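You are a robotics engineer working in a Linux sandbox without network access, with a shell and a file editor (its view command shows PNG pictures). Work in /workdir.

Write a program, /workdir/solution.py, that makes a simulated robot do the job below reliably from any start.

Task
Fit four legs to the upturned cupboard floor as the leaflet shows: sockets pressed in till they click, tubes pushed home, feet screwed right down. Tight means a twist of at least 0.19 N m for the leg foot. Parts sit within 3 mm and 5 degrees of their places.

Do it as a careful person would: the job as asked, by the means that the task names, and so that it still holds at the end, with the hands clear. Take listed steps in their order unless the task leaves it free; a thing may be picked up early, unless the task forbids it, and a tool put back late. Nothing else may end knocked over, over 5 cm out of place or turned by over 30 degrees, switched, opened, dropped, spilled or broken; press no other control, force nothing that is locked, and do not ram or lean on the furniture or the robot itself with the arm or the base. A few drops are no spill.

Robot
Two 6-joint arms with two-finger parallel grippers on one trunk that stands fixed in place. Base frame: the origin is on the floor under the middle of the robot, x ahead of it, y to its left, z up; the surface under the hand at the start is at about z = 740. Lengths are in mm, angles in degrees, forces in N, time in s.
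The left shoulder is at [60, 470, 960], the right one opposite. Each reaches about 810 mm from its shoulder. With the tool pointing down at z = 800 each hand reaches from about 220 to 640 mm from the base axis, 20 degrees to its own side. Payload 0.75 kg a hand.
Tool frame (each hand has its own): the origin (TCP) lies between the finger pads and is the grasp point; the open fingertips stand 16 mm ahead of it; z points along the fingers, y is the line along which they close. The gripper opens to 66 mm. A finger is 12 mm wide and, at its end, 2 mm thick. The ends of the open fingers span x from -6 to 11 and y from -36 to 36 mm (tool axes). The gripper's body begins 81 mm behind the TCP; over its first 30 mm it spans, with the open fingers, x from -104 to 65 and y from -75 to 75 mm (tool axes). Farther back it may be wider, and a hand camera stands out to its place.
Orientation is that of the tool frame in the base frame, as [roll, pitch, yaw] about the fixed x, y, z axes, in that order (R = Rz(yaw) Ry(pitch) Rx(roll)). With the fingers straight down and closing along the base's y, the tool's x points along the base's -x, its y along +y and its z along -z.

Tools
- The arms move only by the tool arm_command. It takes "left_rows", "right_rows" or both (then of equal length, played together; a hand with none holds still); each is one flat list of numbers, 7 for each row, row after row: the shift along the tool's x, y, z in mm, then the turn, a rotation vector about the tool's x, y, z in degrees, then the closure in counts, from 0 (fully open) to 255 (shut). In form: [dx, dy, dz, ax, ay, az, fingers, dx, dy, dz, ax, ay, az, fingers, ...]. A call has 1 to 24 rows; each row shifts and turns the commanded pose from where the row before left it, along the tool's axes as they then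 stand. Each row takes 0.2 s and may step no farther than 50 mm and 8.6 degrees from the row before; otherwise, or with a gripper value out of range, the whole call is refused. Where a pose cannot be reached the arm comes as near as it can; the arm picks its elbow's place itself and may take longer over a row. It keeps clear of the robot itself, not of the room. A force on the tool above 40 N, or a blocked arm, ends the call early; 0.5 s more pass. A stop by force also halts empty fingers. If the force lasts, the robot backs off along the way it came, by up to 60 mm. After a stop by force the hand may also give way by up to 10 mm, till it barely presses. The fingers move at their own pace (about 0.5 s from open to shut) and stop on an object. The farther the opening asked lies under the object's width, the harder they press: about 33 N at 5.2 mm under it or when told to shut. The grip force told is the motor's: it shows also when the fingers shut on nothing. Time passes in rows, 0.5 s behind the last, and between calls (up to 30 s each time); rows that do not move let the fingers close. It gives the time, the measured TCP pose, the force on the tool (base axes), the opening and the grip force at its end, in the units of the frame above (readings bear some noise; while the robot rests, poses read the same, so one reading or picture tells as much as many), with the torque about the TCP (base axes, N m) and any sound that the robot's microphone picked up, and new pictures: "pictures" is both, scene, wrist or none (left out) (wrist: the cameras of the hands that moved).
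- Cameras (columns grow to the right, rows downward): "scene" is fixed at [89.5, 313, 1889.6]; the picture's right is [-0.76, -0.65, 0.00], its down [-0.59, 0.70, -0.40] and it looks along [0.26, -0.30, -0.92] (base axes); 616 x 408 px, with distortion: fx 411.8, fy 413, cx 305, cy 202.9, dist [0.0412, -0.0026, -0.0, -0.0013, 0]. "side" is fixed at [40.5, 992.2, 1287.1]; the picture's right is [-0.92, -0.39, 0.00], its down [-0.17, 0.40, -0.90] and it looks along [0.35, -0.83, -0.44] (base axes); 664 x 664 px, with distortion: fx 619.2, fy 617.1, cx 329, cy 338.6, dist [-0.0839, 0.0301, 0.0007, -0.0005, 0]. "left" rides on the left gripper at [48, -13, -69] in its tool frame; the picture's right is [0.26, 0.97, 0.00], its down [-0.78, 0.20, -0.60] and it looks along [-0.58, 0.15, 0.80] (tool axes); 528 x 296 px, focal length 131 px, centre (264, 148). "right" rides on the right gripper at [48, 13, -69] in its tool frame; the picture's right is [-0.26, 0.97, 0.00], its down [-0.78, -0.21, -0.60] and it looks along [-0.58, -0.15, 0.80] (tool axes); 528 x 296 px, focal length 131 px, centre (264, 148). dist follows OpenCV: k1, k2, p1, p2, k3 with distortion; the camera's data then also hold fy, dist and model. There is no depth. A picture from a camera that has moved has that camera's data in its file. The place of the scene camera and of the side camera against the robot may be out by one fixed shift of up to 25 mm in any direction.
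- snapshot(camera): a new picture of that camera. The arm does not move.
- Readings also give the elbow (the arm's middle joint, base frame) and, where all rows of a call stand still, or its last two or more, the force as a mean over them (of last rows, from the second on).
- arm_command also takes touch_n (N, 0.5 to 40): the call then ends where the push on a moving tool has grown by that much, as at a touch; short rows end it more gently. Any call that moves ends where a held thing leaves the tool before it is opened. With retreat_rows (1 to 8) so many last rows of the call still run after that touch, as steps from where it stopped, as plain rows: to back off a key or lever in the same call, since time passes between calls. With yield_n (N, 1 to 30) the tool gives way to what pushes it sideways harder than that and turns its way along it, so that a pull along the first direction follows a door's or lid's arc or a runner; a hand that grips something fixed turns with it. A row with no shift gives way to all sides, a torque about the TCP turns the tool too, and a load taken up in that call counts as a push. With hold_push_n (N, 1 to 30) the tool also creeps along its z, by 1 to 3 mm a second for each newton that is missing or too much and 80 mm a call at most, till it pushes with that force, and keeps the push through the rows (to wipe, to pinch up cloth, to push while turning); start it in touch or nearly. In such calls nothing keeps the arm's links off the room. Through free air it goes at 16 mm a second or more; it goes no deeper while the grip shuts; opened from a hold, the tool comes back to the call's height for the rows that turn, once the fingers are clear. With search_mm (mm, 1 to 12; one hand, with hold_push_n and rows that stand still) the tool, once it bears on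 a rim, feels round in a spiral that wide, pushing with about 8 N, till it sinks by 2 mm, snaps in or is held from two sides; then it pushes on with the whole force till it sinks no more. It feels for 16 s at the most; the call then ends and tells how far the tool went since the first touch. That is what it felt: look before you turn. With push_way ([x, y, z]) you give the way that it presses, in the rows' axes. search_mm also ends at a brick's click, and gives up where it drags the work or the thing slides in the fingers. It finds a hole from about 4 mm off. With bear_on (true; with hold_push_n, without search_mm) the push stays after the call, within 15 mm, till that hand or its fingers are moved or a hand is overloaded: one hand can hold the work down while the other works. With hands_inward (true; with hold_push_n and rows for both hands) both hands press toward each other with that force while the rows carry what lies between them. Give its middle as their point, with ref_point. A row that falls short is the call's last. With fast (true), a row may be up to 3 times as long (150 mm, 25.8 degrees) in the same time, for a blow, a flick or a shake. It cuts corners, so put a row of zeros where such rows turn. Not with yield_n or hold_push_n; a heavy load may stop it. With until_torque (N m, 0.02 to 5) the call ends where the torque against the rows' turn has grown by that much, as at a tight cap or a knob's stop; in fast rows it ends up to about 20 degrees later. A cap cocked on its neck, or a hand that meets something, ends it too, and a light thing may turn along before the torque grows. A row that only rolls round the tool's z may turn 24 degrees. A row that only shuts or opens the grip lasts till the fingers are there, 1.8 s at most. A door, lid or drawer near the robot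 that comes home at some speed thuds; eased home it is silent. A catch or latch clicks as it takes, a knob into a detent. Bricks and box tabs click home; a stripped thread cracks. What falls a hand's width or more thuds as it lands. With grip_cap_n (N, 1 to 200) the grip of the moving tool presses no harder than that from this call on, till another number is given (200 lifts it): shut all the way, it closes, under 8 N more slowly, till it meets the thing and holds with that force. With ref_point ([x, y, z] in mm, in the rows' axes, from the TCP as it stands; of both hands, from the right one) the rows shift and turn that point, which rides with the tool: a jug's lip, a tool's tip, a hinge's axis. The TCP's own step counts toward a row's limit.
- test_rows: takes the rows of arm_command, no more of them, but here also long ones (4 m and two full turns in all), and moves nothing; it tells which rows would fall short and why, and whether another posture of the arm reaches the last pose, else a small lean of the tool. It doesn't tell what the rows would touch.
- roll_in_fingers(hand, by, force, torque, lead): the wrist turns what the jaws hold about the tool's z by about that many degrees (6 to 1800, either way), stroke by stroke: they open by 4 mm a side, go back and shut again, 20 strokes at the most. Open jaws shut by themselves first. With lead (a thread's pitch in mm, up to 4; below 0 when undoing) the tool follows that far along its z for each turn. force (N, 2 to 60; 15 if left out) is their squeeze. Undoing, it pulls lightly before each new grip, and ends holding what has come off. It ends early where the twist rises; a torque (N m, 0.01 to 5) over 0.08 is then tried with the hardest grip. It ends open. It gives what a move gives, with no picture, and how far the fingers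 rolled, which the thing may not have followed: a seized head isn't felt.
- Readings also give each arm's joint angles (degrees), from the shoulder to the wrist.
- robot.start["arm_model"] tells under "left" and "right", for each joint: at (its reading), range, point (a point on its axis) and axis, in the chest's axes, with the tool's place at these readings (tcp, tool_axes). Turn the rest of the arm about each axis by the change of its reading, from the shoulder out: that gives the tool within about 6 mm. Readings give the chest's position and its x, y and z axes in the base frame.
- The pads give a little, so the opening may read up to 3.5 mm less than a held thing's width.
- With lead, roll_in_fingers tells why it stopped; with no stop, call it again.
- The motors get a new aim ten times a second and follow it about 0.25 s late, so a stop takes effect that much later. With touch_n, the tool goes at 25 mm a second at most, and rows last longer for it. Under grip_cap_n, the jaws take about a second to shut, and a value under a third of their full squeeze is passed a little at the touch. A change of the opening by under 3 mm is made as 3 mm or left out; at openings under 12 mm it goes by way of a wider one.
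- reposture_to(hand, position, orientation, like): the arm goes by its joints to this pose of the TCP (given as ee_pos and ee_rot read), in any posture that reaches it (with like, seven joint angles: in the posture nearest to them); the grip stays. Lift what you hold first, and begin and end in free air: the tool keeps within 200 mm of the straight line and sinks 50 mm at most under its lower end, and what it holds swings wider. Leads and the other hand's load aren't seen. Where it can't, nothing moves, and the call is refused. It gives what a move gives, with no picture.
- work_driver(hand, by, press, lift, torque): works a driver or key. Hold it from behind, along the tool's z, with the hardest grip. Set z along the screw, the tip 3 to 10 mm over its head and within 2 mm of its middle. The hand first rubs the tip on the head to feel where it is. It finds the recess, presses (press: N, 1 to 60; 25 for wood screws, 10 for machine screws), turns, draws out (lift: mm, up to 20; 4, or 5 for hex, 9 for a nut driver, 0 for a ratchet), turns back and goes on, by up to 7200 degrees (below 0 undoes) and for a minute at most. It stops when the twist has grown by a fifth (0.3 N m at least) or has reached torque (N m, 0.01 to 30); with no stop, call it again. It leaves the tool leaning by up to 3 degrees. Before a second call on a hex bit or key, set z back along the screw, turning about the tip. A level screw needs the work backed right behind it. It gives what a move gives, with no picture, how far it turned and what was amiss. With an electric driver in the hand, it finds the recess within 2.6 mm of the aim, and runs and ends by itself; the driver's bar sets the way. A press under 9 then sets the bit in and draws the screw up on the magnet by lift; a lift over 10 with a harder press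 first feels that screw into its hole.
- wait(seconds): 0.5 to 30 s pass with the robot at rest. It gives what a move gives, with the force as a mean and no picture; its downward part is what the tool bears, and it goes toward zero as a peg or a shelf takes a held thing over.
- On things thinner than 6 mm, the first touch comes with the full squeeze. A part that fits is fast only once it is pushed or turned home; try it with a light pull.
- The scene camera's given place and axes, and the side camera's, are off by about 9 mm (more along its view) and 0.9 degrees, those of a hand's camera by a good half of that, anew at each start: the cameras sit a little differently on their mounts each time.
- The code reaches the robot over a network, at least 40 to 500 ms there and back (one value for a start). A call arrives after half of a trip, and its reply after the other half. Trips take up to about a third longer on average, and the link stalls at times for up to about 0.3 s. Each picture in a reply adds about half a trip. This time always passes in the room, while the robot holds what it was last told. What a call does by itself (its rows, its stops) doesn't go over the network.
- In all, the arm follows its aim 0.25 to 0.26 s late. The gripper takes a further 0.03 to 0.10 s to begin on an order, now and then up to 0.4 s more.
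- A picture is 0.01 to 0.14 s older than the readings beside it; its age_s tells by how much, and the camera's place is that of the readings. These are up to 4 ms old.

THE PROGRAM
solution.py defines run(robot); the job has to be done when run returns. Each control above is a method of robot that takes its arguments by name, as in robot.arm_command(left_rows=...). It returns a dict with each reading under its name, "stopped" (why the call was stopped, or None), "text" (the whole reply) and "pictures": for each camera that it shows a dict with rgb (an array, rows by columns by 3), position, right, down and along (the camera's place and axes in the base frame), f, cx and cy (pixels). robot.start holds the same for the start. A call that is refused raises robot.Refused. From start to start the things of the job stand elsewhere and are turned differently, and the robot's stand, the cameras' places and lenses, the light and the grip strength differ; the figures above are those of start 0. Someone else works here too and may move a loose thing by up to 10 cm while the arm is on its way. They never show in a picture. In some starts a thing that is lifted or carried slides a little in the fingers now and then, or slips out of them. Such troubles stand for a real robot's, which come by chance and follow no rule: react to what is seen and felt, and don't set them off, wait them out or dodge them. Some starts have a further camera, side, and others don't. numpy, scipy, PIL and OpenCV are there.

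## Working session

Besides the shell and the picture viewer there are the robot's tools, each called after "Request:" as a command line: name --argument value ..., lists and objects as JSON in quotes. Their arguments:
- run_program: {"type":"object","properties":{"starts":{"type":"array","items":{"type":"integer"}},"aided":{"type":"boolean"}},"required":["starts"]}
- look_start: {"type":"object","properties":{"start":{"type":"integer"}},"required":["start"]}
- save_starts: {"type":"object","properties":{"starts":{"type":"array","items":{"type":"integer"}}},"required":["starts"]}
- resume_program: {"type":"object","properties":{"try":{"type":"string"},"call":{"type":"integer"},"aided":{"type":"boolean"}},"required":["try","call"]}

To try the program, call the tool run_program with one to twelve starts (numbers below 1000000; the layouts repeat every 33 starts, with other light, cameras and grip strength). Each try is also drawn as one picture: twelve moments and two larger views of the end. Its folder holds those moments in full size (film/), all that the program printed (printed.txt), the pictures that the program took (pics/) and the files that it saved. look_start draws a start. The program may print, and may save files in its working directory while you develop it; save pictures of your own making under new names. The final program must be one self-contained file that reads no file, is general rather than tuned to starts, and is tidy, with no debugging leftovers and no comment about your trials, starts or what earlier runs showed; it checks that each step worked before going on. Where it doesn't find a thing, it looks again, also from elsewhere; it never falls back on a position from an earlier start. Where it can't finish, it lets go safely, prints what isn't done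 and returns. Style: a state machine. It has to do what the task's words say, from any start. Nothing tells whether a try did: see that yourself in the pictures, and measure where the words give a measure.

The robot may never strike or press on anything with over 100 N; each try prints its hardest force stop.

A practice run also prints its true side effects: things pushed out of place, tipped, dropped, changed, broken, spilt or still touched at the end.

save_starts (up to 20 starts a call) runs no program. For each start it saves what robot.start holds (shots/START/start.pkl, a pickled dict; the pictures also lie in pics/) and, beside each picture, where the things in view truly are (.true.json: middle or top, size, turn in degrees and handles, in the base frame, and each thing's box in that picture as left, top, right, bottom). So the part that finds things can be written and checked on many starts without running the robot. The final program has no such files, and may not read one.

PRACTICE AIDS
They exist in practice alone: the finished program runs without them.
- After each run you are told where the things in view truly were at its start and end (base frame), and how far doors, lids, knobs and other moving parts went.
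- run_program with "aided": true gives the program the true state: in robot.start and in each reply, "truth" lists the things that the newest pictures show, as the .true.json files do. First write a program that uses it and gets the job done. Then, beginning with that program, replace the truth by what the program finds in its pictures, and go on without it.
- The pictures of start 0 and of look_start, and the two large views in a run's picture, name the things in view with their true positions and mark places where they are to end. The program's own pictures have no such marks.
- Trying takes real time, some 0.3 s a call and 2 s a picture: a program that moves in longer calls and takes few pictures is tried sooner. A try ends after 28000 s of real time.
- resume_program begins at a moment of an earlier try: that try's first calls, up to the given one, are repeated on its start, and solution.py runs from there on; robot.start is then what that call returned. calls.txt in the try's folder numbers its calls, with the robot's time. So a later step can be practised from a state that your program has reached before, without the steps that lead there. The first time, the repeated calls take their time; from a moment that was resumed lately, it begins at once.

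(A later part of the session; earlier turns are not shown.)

```bash
cd /workdir; cat src/i_skills.py
```

```text
# ---------------------------------------------------------------------------------------------
# Skills: looking, picking, placing, fitting, screwing and sliding
# ---------------------------------------------------------------------------------------------

# Poses from which an arm is calibrated: place from the panel's middle (y towards the arm's side),
# height, roll of the hand, lean, and direction of the lean.
CALIBRATION_POSES = [(-20, 80, 990, 0, 0, 0), (-60, 80, 930, -90, 0, 0), (-60, 20, 930, -160, 0, 0),
                     (-80, 130, 930, -40, 25, -70), (0, 80, 930, 0, 25, 0), (-60, 80, 930, 90, 0, 0),
                     (-60, 80, 930, 160, 0, 0), (-80, 150, 930, 40, 25, 70), (-130, 190, 940, 0, -20, 0),
                     (-80, 120, 905, -30, 0, 0)]

# How far above its fitted place a part is when it first meets its seat.
ENTRY = {"socket": 13.0, "tube": 23.0, "foot": 26.0}
THREAD_DEPTH = 12.0
HOVER = 7.0
STROKE = 315.0


def park(arm, planner=None):
    goal = backward(arm.shoulder, pose(tool_down(-88 * arm.sign), arm.shoulder + (10, -255 * arm.sign, 100)))
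    if np.abs(goal - arm.q).max() > 3:
        arm.travel(planner.route(arm, goal) if planner else [goal])
        arm.anchor()


def calibration_shots(arm, panel):
    shots = []
    for x, y, z, roll, lean, direction in CALIBRATION_POSES:
        place = np.array([*transform(panel, (x, y * arm.sign, 0))[:2], z])
        rotation = tool_down(bearing(arm, place) + direction * arm.sign, lean) @ rot_z((roll + direction) * arm.sign)
        limit = 545 + WRIST_TO_TCP * np.sin(np.radians(lean)) * np.cos(np.radians(direction)) - max(0, z - 930) / 2
        place -= heading(bearing(arm, place)) * max(0.0, distance_from(arm, place) - limit)
        arm.travel([arm.calibration.joints(pose(rotation, place))])
        picture = arm.picture()
        shots.append((arm.q, picture))
    return shots


def motion_between(old, new):
    """The least motion that takes one pose of a part to another."""
    return about(old.centre, turn_onto(old.axis, new.axis), new.centre - old.centre)


class Skills:
    """What an arm can do on the table; each skill checks its result and raises Trouble if it fails."""

    def __init__(self, world):
        self.world, self.planner = world, Planner(world)

    def go(self, arm, tool):
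        arm.travel(self.planner.route(arm, arm.calibration.joints(tool)))

    # --- looking -----------------------------------------------------------------------------

    def look_at(self, arm, point, distance=200.0, aside=0.0):
        """A view of a point from above, or None if the arm has no place for it."""
        for lean in (0, 15, 30, 45):
            rotation = from_rotvec(heading(bearing(arm, point)) * aside) @ tool_down(bearing(arm, point), lean)
            tool = backed_off(pose(rotation, point), distance)
            if self.planner.easiest(arm, [[tool]], arm.opening, arm.held):
                self.go(arm, tool)
                return arm.look()
        return None

    def sweep(self, arm, count):
        """Views of all the table that is nearer to this arm than to the other; each count has its own."""
        views = []
        for ring, radius in enumerate((300, 470, 640)):
            for angle in np.arange(-80 - 11 * (count % 3), 60, np.degrees(230 / radius))[::(-1) ** ring]:
                point = np.array([*(arm.shoulder + radius * heading(angle * arm.sign))[:2], LIP_Z])
                if self.world.inside_table(point) > -10 and point[1] * arm.sign > -40:
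                    views.append(self.look_at(arm, point))
        return [view for view in views if view]

    def look_around(self, arm, point):
        """Looks at a place from two sides and notes the loose parts there."""
        point = np.array([*point[:2], LIP_Z])
        views = [view for view in (self.look_at(arm, point, 190.0, aside) for aside in (15, -15)) if view]
        if views:
            self.see_panel(views[-1], point)
            update_parts(views, self.world, point, 160.0)

    def see_panel(self, view, near, load=None, guesses=()):
        """The panel as this view shows it, truest at the place near; the world takes it over."""
        busy = view.blocked | view.mask(outline_of(self.world.parts() + ([load] if load else [])), grow=3)
        pivot = np.array([*near[:2], BOARD_Z])
        around = [shifted(self.world.panel, (x, y, 0)) for x in (-24, 0, 24) for y in (-24, 0, 24)]
        for starts, needed in (([self.world.panel, *guesses], 0.7), ([*around, *guesses], 0.55)):
            frames = [align([view], lambda v, frame: panel_edges(v, frame, busy), start, pivot,
                            (0.4, 0.4, 2, 8, 8, 2), (7, 5, 3, 2, 2)).frame for start in starts]
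            supports = [panel_support(view, frame, busy) * (abs(frame[2, 3] - BOARD_Z) < 8) for frame in frames]
            if max(supports) > needed:
                self.world.panel = levelled(frames[np.argmax(supports)])
                return frames[np.argmax(supports)]
        return None

    def locate_panel(self, arm):
        """Looks for the panel from above, also where it has been moved."""
        believed = self.world.panel
        for aside, towards_arm in ((0, 0), (15, 80), (-15, 160)):
            point = transform(believed, (-30, towards_arm * arm.sign, 0))
            view = self.look_at(arm, point, 230.0, aside)
            if view and self.see_panel(view, point, arm.held and arm.load, [search_panel(view, believed, 180, 18)]) is not None:
                return
        raise Trouble("the panel is not in sight")

    def see_load(self, arm, view):
        """Measures how the held part sits between the fingers."""
        tool = arm.tool
        others = outline_of(self.world.parts() + [lip_of(self.world.panel)])
        fit = None
        for slides in ([0], [-5, 5, 10, 16]):
            fits = [align_part([view], Part(arm.held.kind, shifted(arm.load.frame, -UP * slide)), others,
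                               (0.7, 5, 0.7, 4, 0.7, 4), (6, 4, 3, 2, 2), tool[:3, :3]) for slide in slides]
            fit = max(fits + ([fit] if fit else []), key=lambda f: f.share)
            if fit.share > 0.75:
                break
        if fit.share > 0.45:
            arm.held = Part(arm.held.kind, inverse(tool) @ fit.frame)

    def see_seat(self, arm, hole, kind):
        """Notes a part that has fallen into the seat for which it was meant."""
        world = self.world
        view = self.look_at(arm, world.hole(hole, FITTED_Z[kind]), 110.0, 15)
        if view is None or self.see_panel(view, world.hole(hole)) is None:
            return
        others = outline_of(world.parts() + [lip_of(world.panel)])
        fits = [align_part([view], standing(kind, *world.hole(hole, FITTED_Z[kind] + height)), others,
                           (2, 2, 2, 2, 2, 4), (4, 3, 2, 2), floor=BOARD_Z) for height in (0, 6, 12)]
        fit = max(fits, key=lambda f: f.share)
        part = Part(kind, fit.frame)
        if fit.found > 15 and fit.share > 0.7 and world.on_seat(part):
            world.loose.append(part)

    # --- picking and placing -----------------------------------------------------------------

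    def approach(self, grasp):
        """Goes to a part and looks; gives it, or None if it is not as thought, which the world then knows."""
        arm, world, planned = grasp.arm, self.world, grasp.part
        arm.open(grasp.opening)
        self.go(arm, backed_off(grasp.tool, 55))
        if not world.on_seat(planned):
            update_parts([arm.look()], world, planned.centre, 70.0)
        for part in world.loose:
            if (part.kind == planned.kind and np.linalg.norm(part.centre - planned.centre) < 12
                    and angle_between(upright_if_nearly(part).axis, planned.axis) < 12):
                return part
        self.look_around(arm, planned.centre)
        return None

    def pick(self, grasp):
        """Picks a part up; False if the grasp has to be planned anew."""
        arm, world, part = grasp.arm, self.world, self.approach(grasp)
        if part is None:
            return False
        tool = motion_between(grasp.part, upright_if_nearly(part)) @ grasp.tool
        way, short = tool[:3, 2], 26.0 if abs(grasp.pitch) > 20 else 23.0
        if self.planner.room([tool, backed_off(tool, short)], grasp.opening, but=part).min() < -1.5:
            return False
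        arm.settle(backed_off(tool, short + 4), way, tolerance=2.5)
        fit = align_part([arm.look()], part, outline_of(world.parts(but=part) + [lip_of(world.panel)]),
                         (2, 2, 2, 4, 4, 2), (5, 3, 2, 2), floor=world.floor(part.centre))
        if fit.share < 0.45:
            arm.advance(-30 * way, 12)
            self.look_around(arm, part.centre)
            return False
        seen = Part(part.kind, fit.frame)
        tool[:3, 3] = transform(seen.frame, UP * GRIP_AT[part.kind][abs(grasp.pitch) > 90])
        arm.settle(backed_off(tool, short + 2), way, tolerance=1.3)
        if arm.advance_to(tool[:3, 3], way, 6) > 5.0:
            raise Trouble(f"the fingers did not get down around the {part.kind}")
        arm.shut()
        if not -4.5 < arm.opening - grasp.width < 2.5:
            raise Trouble(f"the fingers did not close on the {part.kind} as they should")
        held = seen.moved(inverse(arm.tool))
        centred = about(held.centre, turn_onto(held.axis, held.axis * (1, 0, 1)), (0, -held.centre[1], 0))
        arm.held = held.moved(centred)
        world.loose.remove(part)
        arm.advance(UP * 30, 8)
        return True

    def carry(self, arm, target, hover, outlook=None):
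        """Takes the held part to a place above the target."""
        tool = self.planner.placing(arm, arm.held, target, arm.opening + 10, hover=hover, outlook=outlook)
        if tool is None:
            raise Trouble(f"no posture for placing the {target.kind}")
        self.go(arm, shifted(tool, UP * hover))

    def bring(self, arm, target, gap, tolerance):
        """Brings the held part exactly to a gap above the target."""
        goal = Part(target.kind, shifted(target.frame, UP * gap))
        tip = transform(arm.held.frame, UP * SHAPES[target.kind][0, 1])
        arm.settle(motion_between(arm.load, goal) @ arm.tool, tip=tip, tolerance=tolerance)

    def let_go(self, arm, opening, rise=45.0):
        arm.relax()
        arm.open(opening)
        arm.advance(-rise * arm.tool[:3, 2], 10)

    def lower_until_it_rests(self, arm, floor):
        for _ in range(4):
            before = arm.load.points()[:, 2].min()
            way = max(before - floor, 0.0) + 4.5
            arm.advance(-UP * way, 3)
            if arm.load.points()[:, 2].min() > before - way + 2.5:
                return

    def set_down(self, arm, target, opening):
        self.carry(arm, target, 28.0)
        self.see_load(arm, arm.look())
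        self.bring(arm, target, 10.0, 3.0)
        self.lower_until_it_rests(arm, self.world.floor(target.centre))
        self.world.loose.append(arm.load)
        self.let_go(arm, opening)

    def get_clear(self, arm):
        """Takes the load off a hand, lets go of what it does not properly hold, and backs it off."""
        held, arm.held = arm.held, None
        arm.relax()
        arm.rest()
        if held and arm.grips:
            arm.held = held
        else:
            arm.open(min(FULL_OPENING, arm.opening + 16))
        arm.travel([within_reach(arm, shifted(arm.tool, UP * 40) if arm.held else backed_off(arm.tool, 45))])
        arm.anchor()

    # --- fitting -----------------------------------------------------------------------------

    def aim_at_seat(self, arm, hole, gap, nudge, tolerance):
        """Looks and brings the held part over its seat; gives the part as it is to be fitted."""
        kind, view = arm.held.kind, arm.look()
        self.see_load(arm, view)
        panel = self.see_panel(view, self.world.hole(hole), arm.load)
        if panel is None:
            raise Trouble("the panel is not where it was")
        seat = standing(kind, *transform(panel, (*HOLES[hole], FITTED_Z[kind] - BOARD_Z)))
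        self.bring(arm, Part(kind, shifted(seat.frame, nudge)), ENTRY[kind] + gap, tolerance)
        return seat

    def insert(self, arm, hole):
        """Lowers the held part into its seat and gives the part as it is to be fitted."""
        kind = arm.held.kind
        above = standing(kind, *self.world.hole(hole, FITTED_Z[kind] + ENTRY[kind]))
        self.carry(arm, above, 24.0, self.world.corner_way(hole))
        self.aim_at_seat(arm, hole, HOVER + 1, 0.0, 3.0)
        for nudge in [0.0, 0.0] + [1.8 * heading(angle) for angle in range(0, 360, 72)]:
            seat = self.aim_at_seat(arm, hole, HOVER, nudge, 0.9)
            entry = seat.centre[2] + ENTRY[kind]
            arm.advance(UP * (entry - 8.0 - arm.load.centre[2]), 3)
            if arm.load.centre[2] > entry - 3.5:
                arm.press(7)
                arm.stir(1.1)
            if arm.load.centre[2] < entry - 3.5:
                return seat
            arm.advance(UP * (HOVER + 11), 6)
        raise Trouble(f"the {kind} does not find its seat")

    def fit_socket(self, arm, hole):
        self.insert(arm, hole)
        arm.heard = ""
        arm.press(14, 22, 29, 36, until="snap")
        for extra in (12, 24):
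            if "snap" not in arm.heard:
                arm.press(20, 34, until="snap")
                arm.shove(extra)
        if "snap" not in arm.heard:
            raise Trouble("the socket did not click")
        self.world.legs[hole].append("socket")
        self.let_go(arm, 58)

    def fit_tube(self, arm, hole):
        seat = self.insert(arm, hole)
        arm.advance(UP * (seat.centre[2] - 1.0 - arm.load.centre[2]), 4)
        arm.press(15, 28)
        if arm.load.centre[2] > seat.centre[2] + 2.0:
            raise Trouble("the tube does not go home")
        self.world.legs[hole].append("tube")
        self.let_go(arm, 54)

    def start_foot(self, arm, hole):
        seat = self.insert(arm, hole)
        arm.advance(UP * (seat.centre[2] + THREAD_DEPTH - 1.0 - arm.load.centre[2]), 4)
        arm.press(10)
        if arm.load.centre[2] > seat.centre[2] + THREAD_DEPTH + 3.0:
            raise Trouble("the foot does not sit on the thread")
        self.world.legs[hole].append("foot")
        self.let_go(arm, FULL_OPENING, 30)

    # --- screwing ----------------------------------------------------------------------------

    def see_foot(self, arm, hole):
        """Looks at the foot of a leg; gives it and how high it is above its place."""
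        world, view = self.world, arm.look()
        panel = self.see_panel(view, world.hole(hole))
        place = transform(world.panel if panel is None else panel, (*HOLES[hole], FITTED_Z["foot"] - BOARD_Z))
        others = [part for part in world.parts() if np.linalg.norm(part.centre - place) > 70]
        fits = [align_part([view], standing("foot", *(place + UP * height)), outline_of(others + [lip_of(world.panel)]),
                           (0.5, 0.5, 0.5, 4, 4, 4), (6, 4, 3, 2, 2)) for height in (0, THREAD_DEPTH / 2, THREAD_DEPTH)]
        fit = max(fits, key=lambda f: f.share)
        if fit.share < 0.45:
            raise Trouble("the foot is not on its tube")
        return Part("foot", fit.frame), fit.frame[2, 3] - place[2]

    def centre_on_foot(self, arm, hole):
        """Puts the open fingers around a foot on its tube, on its axis and rolled back for a stroke."""
        grip = self.world.hole(hole, FITTED_Z["foot"] + THREAD_DEPTH + GRIP_AT["foot"][0])
        tool = pose(tool_down(bearing(arm, grip)) @ rot_z(-STROKE / 2), grip)
        arm.open()
        self.go(arm, backed_off(tool, 36))
        arm.settle(backed_off(tool, 30), tolerance=2.5)
        foot, height = self.see_foot(arm, hole)
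        tool[:3, 3] = transform(foot.frame, UP * GRIP_AT["foot"][0])
        arm.settle(backed_off(tool, 27), tolerance=0.8)
        if arm.advance_to(tool[:3, 3], -UP, 5) > 4.0:
            raise Trouble("the fingers did not get down around the foot")
        return height

    def stroke(self, arm, forces, angle):
        """Turns the foot once under a push and lets go again; gives how far it went down."""
        arm.shut()
        if not -4.5 < arm.opening - grip_width("foot", GRIP_AT["foot"][0]) < 2.5:
            raise Trouble("the fingers did not close on the foot as they should")
        arm.press(*forces)
        before = arm.tool[2, 3]
        arm.roll(angle)
        descent = before - arm.tool[2, 3]
        arm.relax()
        arm.open()
        return descent

    def screw_down(self, arm, hole):
        self.centre_on_foot(arm, hole)
        for _ in range(12):
            descent = self.stroke(arm, [18], STROKE)
            arm.roll(-STROKE)
            if descent < 0.8:
                break
        self.stroke(arm, [22, 36], 120)
        arm.advance(UP * 30, 10)
        self.see_foot(arm, hole)
        self.world.tight.add(hole)

    # --- sliding the panel -------------------------------------------------------------------

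    def slide_panel(self, push):
        """Puts the shut fingers behind an edge of the panel and pushes it."""
        arm, world, before = push.arm, self.world, self.world.panel
        arm.open(PUSH_OPENING)
        self.go(arm, shifted(push.start, UP * 35))
        arm.settle(shifted(push.start, UP * 18), tolerance=2.0)
        if arm.advance_to(push.start[:3, 3], -UP, 4) > 7.0:
            raise Trouble("the fingers did not get down behind the panel")
        riding_up = np.tan(np.radians(max(0.0, push.slope - 20)))
        arm.drag(push.end[:3, 3], 7.0 * (unit(push.way) - UP * riding_up))
        world.panel = shifted(before, push.way)
        arm.relax()
        arm.advance(UP * 35 - unit(push.way) * 8, 10)
        self.locate_panel(arm)
        if (world.panel - before)[:3, 3] @ unit(push.way) < 0.5 * np.linalg.norm(push.way) - 4:
            raise Trouble("the panel does not slide")
```

```bash
cd /workdir; cat src/j_job.py src/e_calibration.py src/b_kinematics.py src/z_debug.py
```

```text
# ---------------------------------------------------------------------------------------------
# The state machine
# ---------------------------------------------------------------------------------------------

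MOST_STEPS = 260
MOST_TROUBLES = 24


class State(enum.Enum):
    PREPARE = enum.auto()
    SURVEY = enum.auto()
    CHOOSE = enum.auto()
    SLIDE = enum.auto()
    PICK = enum.auto()
    SET_DOWN = enum.auto()
    FIT = enum.auto()
    SCREW = enum.auto()
    RECOVER = enum.auto()
    FINISH = enum.auto()
    DONE = enum.auto()


class Job:
    """Each state is a method that does one step and gives the next state."""

    def __init__(self, robot):
        self.robot = robot
        self.arms = [Arm(robot, "left"), Arm(robot, "right")]
        self.world = self.skills = self.planner = self.home = None
        self.grasp = self.hole = self.target = self.panel_goal = None
        self.troubles, self.steps, self.surveys = [], 0, 0

    def run(self, state=State.PREPARE):
        while state is not State.DONE:
            state = self.step(state)

    def step(self, state):
        self.steps += 1
        if self.steps > MOST_STEPS or len(self.troubles) > MOST_TROUBLES:
            state = State.FINISH
        try:
            return getattr(self, state.name.lower())()
        except (Trouble, self.robot.Refused) as trouble:
            self.troubles.append(trouble)
            return State.RECOVER

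    def take_over(self, arm):
        """Parks the arm that worked last, if the other one is to work now."""
        if arm is not self.arm:
            park(self.arm, self.planner)
            self.arm = arm

    def prepare(self):
        """Finds the panel, calibrates both arms on it and maps the table."""
        for arm in self.arms:
            arm.anchor()
            park(arm)
        picture = self.robot.snapshot(camera="scene")["pictures"]["scene"]
        scene = View(picture, camera_pose(picture))
        fit = find_panel(scene)
        if fit.share < 0.5:
            raise Trouble("the panel is not in sight")
        panel, spread = levelled(fit.frame), (25, 25, 2)
        for arm in self.arms:
            shots = calibration_shots(arm, panel)
            park(arm)
            arm.calibration, panel, agreeing = calibrate(arm.calibration, shots, panel, spread)
            if agreeing < 6:
                raise Trouble(f"the {arm.side} arm's pictures of the panel do not agree")
            spread = (2, 2, 0.3)
        scene.camera = panel @ inverse(fit.frame) @ scene.camera
        self.home, self.world = panel, map_table(scene, panel)
        self.world.loose = find_parts([scene], self.world, panel[:3, 3], 750.0)
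        self.skills = Skills(self.world)
        self.planner = self.skills.planner
        return State.SURVEY

    def survey(self):
        """Looks over the whole table with both hands."""
        views = []
        for arm in sorted(self.arms, key=lambda a: a is not self.arm):
            self.take_over(arm)
            views += self.skills.sweep(arm, self.surveys)
        self.surveys += 1
        self.world.loose = find_parts(views, self.world, self.world.panel[:3, 3], 750.0)
        return State.CHOOSE

    def places(self, panel):
        """The holes that are next in turn, each with an arm that reaches it on a panel in this pose."""
        tasks = self.world.tasks()
        return [(hole, arm) for kind, hole in tasks for arm in self.arms
                if kind == tasks[0][0] and workable(self.world, panel, hole, kind, arm)]

    def choose(self):
        """Decides on the next step."""
        world, tasks = self.world, self.world.tasks()
        if not tasks:
            self.panel_goal = self.home
            return State.SLIDE if np.linalg.norm((world.panel - self.home)[:3, 3]) > 28 else State.FINISH
        kind, places = tasks[0][0], self.places(world.panel)
        for hole, arm in places:
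            if kind in world.legs[hole]:
                self.take_over(arm)
                self.hole = hole
                return State.SCREW
        holes = {hole for k, hole in tasks if k == kind}
        if holes != {hole for hole, _ in places}:
            self.panel_goal = best_panel_pose(world, self.home, tasks, self.arms)
            then = {hole for hole, _ in self.places(self.panel_goal)}
            if then == holes or (then and not places):
                return State.SLIDE
        if not places:
            raise Trouble("the panel cannot be brought within reach")
        parts = [upright_if_nearly(part) for part in world.loose if part.kind == kind]
        if not parts:
            raise Trouble(f"no loose {kind} is in sight")
        workers = [arm for arm in self.arms if any(arm is worker for _, worker in places)]
        direct = [(grasp.cost + np.linalg.norm(part.centre - world.hole(hole)) / 200, grasp, hole)
                  for part in parts for grasp in self.planner.grasps(part, workers, [0])
                  for hole, arm in places if arm is grasp.arm]
        if direct:
            _, self.grasp, self.hole = min(direct, key=lambda option: option[0])
            self.target = None
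            return State.PICK
        parts.sort(key=lambda part: min(distance_from(arm, part.centre) for arm in self.arms))
        return self.move_part(self.planner.bringing(parts, workers, self.arms), f"no {kind} can be reached")

    def move_part(self, plan, complaint):
        if plan is None:
            raise Trouble(complaint)
        self.grasp, self.target = plan
        return State.PICK

    def slide(self):
        """Clears the panel's way, part by part, and then slides the panel."""
        world, goal = self.world, self.panel_goal
        swept = [footprint(pose(goal[:3, :3], place)) for place in np.linspace(world.panel[:3, 3], goal[:3, 3], 6)]
        for part in world.loose:
            low = part.points() * (1, 1, 0) + UP * (TABLE_Z + 5)
            if min(box.distance(low).min() for box in swept[1:]) < 9:
                plan = self.planner.clearing(part, self.arms, on_panel=False, keep_clear=swept)
                return self.move_part(plan, f"a {part.kind} is in the panel's way")
        self.skills.locate_panel(self.arm)
        pushes = [push for arm in self.arms if (push := self.planner.pushing(arm, goal))]
        if not pushes:
            raise Trouble("no posture for sliding the panel")
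        push = min(pushes, key=lambda option: option.cost + (option.arm is not self.arm))
        self.take_over(push.arm)
        self.skills.slide_panel(push)
        return State.CHOOSE

    def pick(self):
        self.take_over(self.grasp.arm)
        if not self.skills.pick(self.grasp):
            return State.SURVEY if self.world.missing() else State.CHOOSE
        return State.FIT if self.target is None else State.SET_DOWN

    def set_down(self):
        self.skills.set_down(self.arm, self.target, self.grasp.opening)
        return State.CHOOSE

    def fit(self):
        skill = {"socket": self.skills.fit_socket, "tube": self.skills.fit_tube, "foot": self.skills.start_foot}
        skill[self.arm.held.kind](self.arm, self.hole)
        return State.CHOOSE

    def screw(self):
        self.skills.screw_down(self.arm, self.hole)
        return State.CHOOSE

    def recover(self):
        """Backs the hand off, finds the panel and the parts again, and puts down what the hand holds."""
        if self.world is None:
            return State.PREPARE
        arm, world, place = self.arm, self.world, self.arm.tool[:3, 3]
        self.skills.get_clear(arm)
        self.skills.locate_panel(arm)
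        if arm.held:
            held = replace(self.grasp, part=arm.load, tool=arm.tool)
            plan = self.planner.staging([held], [arm]) or self.planner.staging([held], [arm], tilt=LYING[arm.held.kind])
            if plan is None:
                raise Trouble(f"there is no place for the {arm.held.kind}")
            self.target = plan[1]
            return State.SET_DOWN
        if world.missing() and self.grasp and self.target is None and self.grasp.part.kind not in world.legs[self.hole]:
            self.skills.see_seat(arm, self.hole, self.grasp.part.kind)
        if not any(map(world.on_seat, world.loose)):
            self.skills.look_around(arm, place)
        return State.SURVEY if world.missing() else State.CHOOSE

    def finish(self):
        """Lets go, parks the arms and tells what is not done."""
        for arm in self.arms if self.world else ():
            with contextlib.suppress(Trouble, self.robot.Refused):
                if arm.held:
                    self.skills.lower_until_it_rests(arm, self.world.floor(arm.load.centre))
                    self.skills.let_go(arm, FULL_OPENING)
            with contextlib.suppress(Trouble, self.robot.Refused):
                park(arm, self.planner)
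        tasks = self.world.tasks() if self.world else [(kind, hole) for kind in KINDS for hole in range(len(HOLES))]
        if tasks:
            print("Not done:", ", ".join(f"{kind} of leg {hole + 1}" for kind, hole in tasks))
            print("Last trouble:", self.troubles[-1] if self.troubles else "too many steps")
        return State.DONE


def run(robot):
    Job(robot).run()


# ---------------------------------------------------------------------------------------------
# Calibration of an arm and its camera
# ---------------------------------------------------------------------------------------------

class Calibration:
    """Joint offsets, the shoulder's shift and the camera's seat, which the readings do not tell."""

    SPREAD = np.array([1, 1, 1, 3, 3, 3, 5, 5, 3, 0.6, 0.6, 0.6, 6, 6, 6], float)

    def __init__(self, shoulder, mount, values=None):
        self.given_shoulder, self.given_mount = shoulder, mount
        self.values = np.zeros(15) if values is None else values
        self.offsets = self.values[:6]
        self.shoulder = shoulder + self.values[6:9]
        self.mount = pose(from_rotvec(self.values[9:12]) @ mount[:3, :3], mount[:3, 3] + self.values[12:])

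    def tool(self, q):
        return forward(self.shoulder, q + self.offsets)

    def joints(self, tool):
        return backward(self.shoulder, tool) - self.offsets

    def camera(self, q):
        return self.tool(q) @ self.mount

    def varied(self, values):
        return Calibration(self.given_shoulder, self.given_mount, values)


def fit_calibration(calibration, sightings, panel, panel_spread):
    """The calibration and panel pose that explain sightings (joints, camera pose, Fit) of the panel."""
    play = np.diag([0.15, 0.15, 0.15, 0.6, 0.6, 0.6]) ** 2
    weights = [np.linalg.cholesky(np.linalg.inv(np.linalg.inv(fit.information + 1e-3 * np.eye(6)) + play)).T
               for _, _, fit in sightings]
    spread = np.r_[Calibration.SPREAD, panel_spread]

    def unpack(x):
        return calibration.varied(x[:15]), panel @ flat_pose(x[15], x[16], 0.0, x[17])

    def mismatches(x):
        model, frame = unpack(x)
        rows = []
        for (q, camera, fit), weight in zip(sightings, weights):
            motion = camera @ inverse(model.camera(q)) @ frame @ inverse(fit.frame)
            pivot = np.array([*camera[:2, 3], BOARD_Z])
            turn = np.degrees(cv2.Rodrigues(motion[:3, :3])[0].ravel())
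            rows.append(weight @ np.r_[turn, transform(motion, pivot) - pivot])
        return np.array(rows)

    x, trust = np.r_[calibration.values, 0, 0, 0], np.ones(len(sightings))
    for _ in range(5):
        x = least_squares(lambda v: np.r_[(mismatches(v) * trust[:, None]).ravel(), v / spread], x, max_nfev=3).x
        sizes = np.linalg.norm(mismatches(x), axis=1)
        trust = 1 / np.sqrt(1 + (sizes / 3) ** 4)
    return (*unpack(x), int(np.sum(sizes < 5)))


def calibrate(calibration, shots, panel, panel_spread):
    """Calibrates an arm from shots (joints, picture) of the panel; also tells how many agree."""
    agreeing = 0
    for rough in (True, False, False):
        sightings = []
        for q, picture in shots:
            view = View(picture, calibration.camera(q))
            view.block_hand(calibration.tool(q), FULL_OPENING, 5.0 if rough else 1.5)
            fit = align_panel(view, panel, 40) if rough else align_panel(view, panel, 0, tight=0.2)
            if fit.found > 50 and fit.share > 0.5:
                sightings.append((q, view.camera, fit))
        if len(sightings) < 4:
            return calibration, panel, 0
        calibration, panel, agreeing = fit_calibration(calibration, sightings, panel, panel_spread)
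    return calibration, panel, agreeing


# ---------------------------------------------------------------------------------------------
# Arm kinematics and the shape of the hand
# ---------------------------------------------------------------------------------------------

UPPER_ARM, FOREARM, WRIST_TO_TCP = 305.85, 300.0, 199.72
ELBOW_OFFSET = 11.27
FULL_OPENING = 66.0
FINGERTIP_Z = 15.5


def forward(shoulder, q):
    """The tool's pose at these joint angles."""
    plane = rot_z(q[0])
    forearm = plane @ rot_y(q[1] + q[2])
    tool = forearm @ rot_z(q[3]) @ rot_y(q[4]) @ rot_z(q[5])
    elbow = shoulder + plane @ rot_y(q[1] + ELBOW_OFFSET)[:, 2] * UPPER_ARM
    return pose(tool, elbow + forearm[:, 2] * FOREARM + tool[:, 2] * WRIST_TO_TCP)


def backward(shoulder, tool):
    """The joint angles for a tool pose, elbow up; a pose out of reach gives a straight arm."""
    wrist = tool[:3, 3] - tool[:3, 2] * WRIST_TO_TCP - shoulder
    swing = np.degrees(np.arctan2(wrist[1], wrist[0]))
    cosine = (wrist @ wrist - UPPER_ARM ** 2 - FOREARM ** 2) / (2 * UPPER_ARM * FOREARM)
    bend = np.arccos(np.clip(cosine, -1, 1))
    lift = np.degrees(np.arctan2(np.hypot(wrist[0], wrist[1]), wrist[2])
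                      - np.arctan2(FOREARM * np.sin(bend), UPPER_ARM + FOREARM * np.cos(bend)))
    bend = np.degrees(bend)
    rest = (rot_z(swing) @ rot_y(lift + bend)).T @ tool[:3, :3]
    hand = np.degrees([np.arctan2(rest[1, 2], rest[0, 2]), np.arccos(np.clip(rest[2, 2], -1, 1)),
                       np.arctan2(rest[2, 1], -rest[2, 0])])
    return np.array([swing, lift - ELBOW_OFFSET, bend + ELBOW_OFFSET, *hand])


def joint_torques(shoulder, q, force):
    """The joint torques (N m) with which the tool exerts a force."""
    here = forward(shoulder, q)[:3, 3]
    moved = np.array([forward(shoulder, q + step)[:3, 3] for step in np.eye(6) * 0.01])
    return (moved - here) @ force / np.radians(0.01) / 1000


def tool_down(azimuth, lean=0.0):
    """Fingers down, tips leaning towards the azimuth, the camera on the other side."""
    return rot_z(azimuth) @ rot_y(180.0 - lean)


def finger_corners(opening, side, margin=0.0):
    """The corners of one finger in the tool's frame."""
    inner = opening / 2 - margin
    corners = []
    for z, x_low, x_high, thickness in ((FINGERTIP_Z + margin, -5, 6, 3), (-62, -27, 29, 27)):
        for x in (x_low - margin, x_high + margin):
            corners += [(x, side * y, z) for y in (inner, inner + thickness + 2 * margin)]
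    return np.array(corners, float)


RAIL = box_corners((-40, -76, -110), (30, 76, -76))


# ======================= development hooks (never part of the final file) =======================
import copy, inspect, os, pickle, time, traceback
np.set_printoptions(precision=1, suppress=True, linewidth=220, floatmode='fixed')
class DEV:
    calls = 0; t = 0; log = None; looks = []; job = None; truth = None; stop = None; cpu = 0; halt_on_trouble = False; most = 99
def note(*a):
    print(*a, file=DEV.log, flush=True)
def _things(r):
    T = r.get('truth')
    return None if not T else T if isinstance(T, list) else T['things']
def _fmt(t): return '%s(%.0f,%.0f,%.1f t%d y%.0f)' % (t['name'].split()[-1][:4], *t['centre'][:2], np.mean(t['foot_top_z']) if t['tilt'] < 2 else t['centre'][2], t['tilt'], t['yaw'])
def _p(p): return '%s(%.1f,%.1f,%.1f t%.1f)' % (p.kind[:4], *p.centre, p.tilt)
class Spy:
    def __init__(s, robot): s._r = robot; s.start = robot.start; s.Refused = robot.Refused
    def __getattr__(s, name):
        f = getattr(s._r, name)
        def g(**k):
            r = f(**k); DEV.calls += 1; DEV.t = r.get('time', DEV.t); DEV.truth = _things(r) or DEV.truth; return r
        return g
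_read = Arm.read
def _dbg_read(self, r):
    _read(self, r)
    if not hasattr(self, 'aim') or DEV.log is None: return
    names = [f.function for f in inspect.stack(0)[1:9]]
    names = [n for n in names if n not in ('send', 'follow', 'step', 'run', '_dbg_step', 'wrapped', '_dbg_look', '<genexpr>', '<listcomp>', 'picture')][:2]
    T = self.tool
    note('%4d %6.1f %s %-26s P %6.1f %6.1f %5.1f z %5.1f %5.1f q6 %4.0f F %5.1f %5.1f %5.1f M %5.2f e %s g %.1f' % (DEV.calls, DEV.t, self.side[0], '<'.join(names)[:26], *T[:3, 3], *np.degrees(T[:2, 2]), self.q[5], *self.force, r[self.side + '_moment'][2], self.aim - self.q, self.opening), r.get('heard', ''), r.get('stopped') or '')
    if r.get('pictures') and _things(r):
        note('       TRUE', ' '.join(_fmt(t) for t in _things(r) if 'panel' in t['name'] or np.linalg.norm((np.array(t['centre']) - T[:3, 3] - 30 * T[:3, 2])[:2]) < 60))
Arm.read = _dbg_read
_look = Arm.look
def _dbg_look(self):
    v = _look(self); w = DEV.job.world
    DEV.looks.append(dict(call=DEV.calls, side=self.side, q=self.q.copy(), opening=self.opening, held=self.held and (self.held.kind, self.held.frame), truth=DEV.truth,
        cal=self.calibration.values.copy(), panel=w.panel.copy(), loose=[(p.kind, p.frame) for p in w.loose], legs=copy.deepcopy(w.legs), tag=inspect.stack(0)[1].function))
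    return v
Arm.look = _dbg_look
def _wrap(owner, name, show):
    f = getattr(owner, name) if owner else globals()[name]
    def wrapped(*a, **k):
        t0 = time.process_time(); r = f(*a, **k); note('       %s %.1fs' % (name, time.process_time() - t0), show(r, *a)); return r
    setattr(owner, name, wrapped) if owner else globals().__setitem__(name, wrapped)
_wrap(None, 'find_parts', lambda r, *a: ' '.join(_p(p) for p in r))
_wrap(None, 'calibrate', lambda r, *a: (r[0].values, r[1][:3, 3], round(yaw_of(r[1]), 2), r[2]))
_wrap(Skills, 'see_panel', lambda r, s, *a: None if r is None else (r[:3, 3], to_rotvec(r[:3, :3])))
_wrap(Skills, 'see_load', lambda r, s, arm, v: (arm.held.centre, np.degrees(arm.held.axis[:2]), _p(arm.load), 'share %.2f' % DEV.fit.share))
_wrap(Skills, 'stroke', lambda r, s, arm, *a: ('%.2f' % r, DEV.truth and arm.look() and ''))
_wrap(Skills, 'see_foot', lambda r, *a: (_p(r[0]), round(r[1], 1)))
_ap = align_part
def align_part(*a, **k):
    DEV.fit = f = _ap(*a, **k)
    if inspect.stack(0)[1].function in ('pick',): note('       align_part', _p(Part(a[1].kind, f.frame)), f.found, '%.2f' % f.share)
    return f
def _state_of(job):
    import io
    class P(pickle.Pickler):
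        def persistent_id(s, o): return 'robot' if isinstance(o, Spy) else o.__name__ if isinstance(o, type) and o.__name__ in globals() and o.__module__ == Job.__module__ else None
    b = io.BytesIO(); P(b).dump(job); return b.getvalue()
def _job_from(data, robot):
    import io
    class U(pickle.Unpickler):
        def persistent_load(s, i): return robot if i == 'robot' else globals()[i]
    return U(io.BytesIO(data)).load()
_step = Job.step
def _dbg_step(self, state):
    if state.name == 'RECOVER' and len(self.troubles) > DEV.most: return State.DONE
    DEV.states.append((DEV.calls, state.name, _state_of(self))); n = len(self.troubles)
    g = self.grasp
    note('=== %s call %d t %.0f' % (state.name, DEV.calls, DEV.t), ('%s %s pitch %d open %d -> %s' % (g.arm.side, _p(g.part), g.pitch, g.opening, _p(self.target) if self.target else 'hole %s' % self.hole)) if state.name == 'PICK' else (self.panel_goal[:2, 3], self.world.panel[:2, 3]) if state.name == 'SLIDE' else '')
    nxt = _step(self, state)
    if len(self.troubles) > n:
        note('!!! TROUBLE', self.troubles[-1]); print('t%d #%d %s: %s' % (DEV.t, DEV.calls, state.name, str(self.troubles[-1])[:90]))
        if DEV.halt_on_trouble: return State.DONE
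    if DEV.stop and DEV.stop(self, nxt): return State.DONE
    return nxt
Job.step = _dbg_step
def dev_run(robot, body=None):
    DEV.log = open('log.txt', 'w'); DEV.states = []; robot = Spy(robot); state = State.PREPARE
    try:
        if robot.start['time'] > 0:
            src, call = RESUME[:2]
            for c, name, data in pickle.load(open('/workdir/runs/%s/dev.pkl' % src, 'rb'))['states']:
                if c == call and name != 'START' and (len(RESUME) < 3 or name == RESUME[2]): job, state = _job_from(data, robot), State[name]
            DEV.calls = call; DEV.t = robot.start['time']
        else: job = Job(robot)
        DEV.job = job; DEV.states.append((DEV.calls, 'START', _state_of(job)))
        body(job, state) if body else job.run(state)
        print('end t%d calls %d legs %s' % (DEV.t, DEV.calls, [len(l) for l in job.world.legs] if job.world else None))
    except Exception:
        note(traceback.format_exc()); print(traceback.format_exc()[-500:])
    finally:
        pickle.dump(dict(states=DEV.states, looks=DEV.looks), open('dev.pkl', 'wb'))
def run(robot): dev_run(robot)
```

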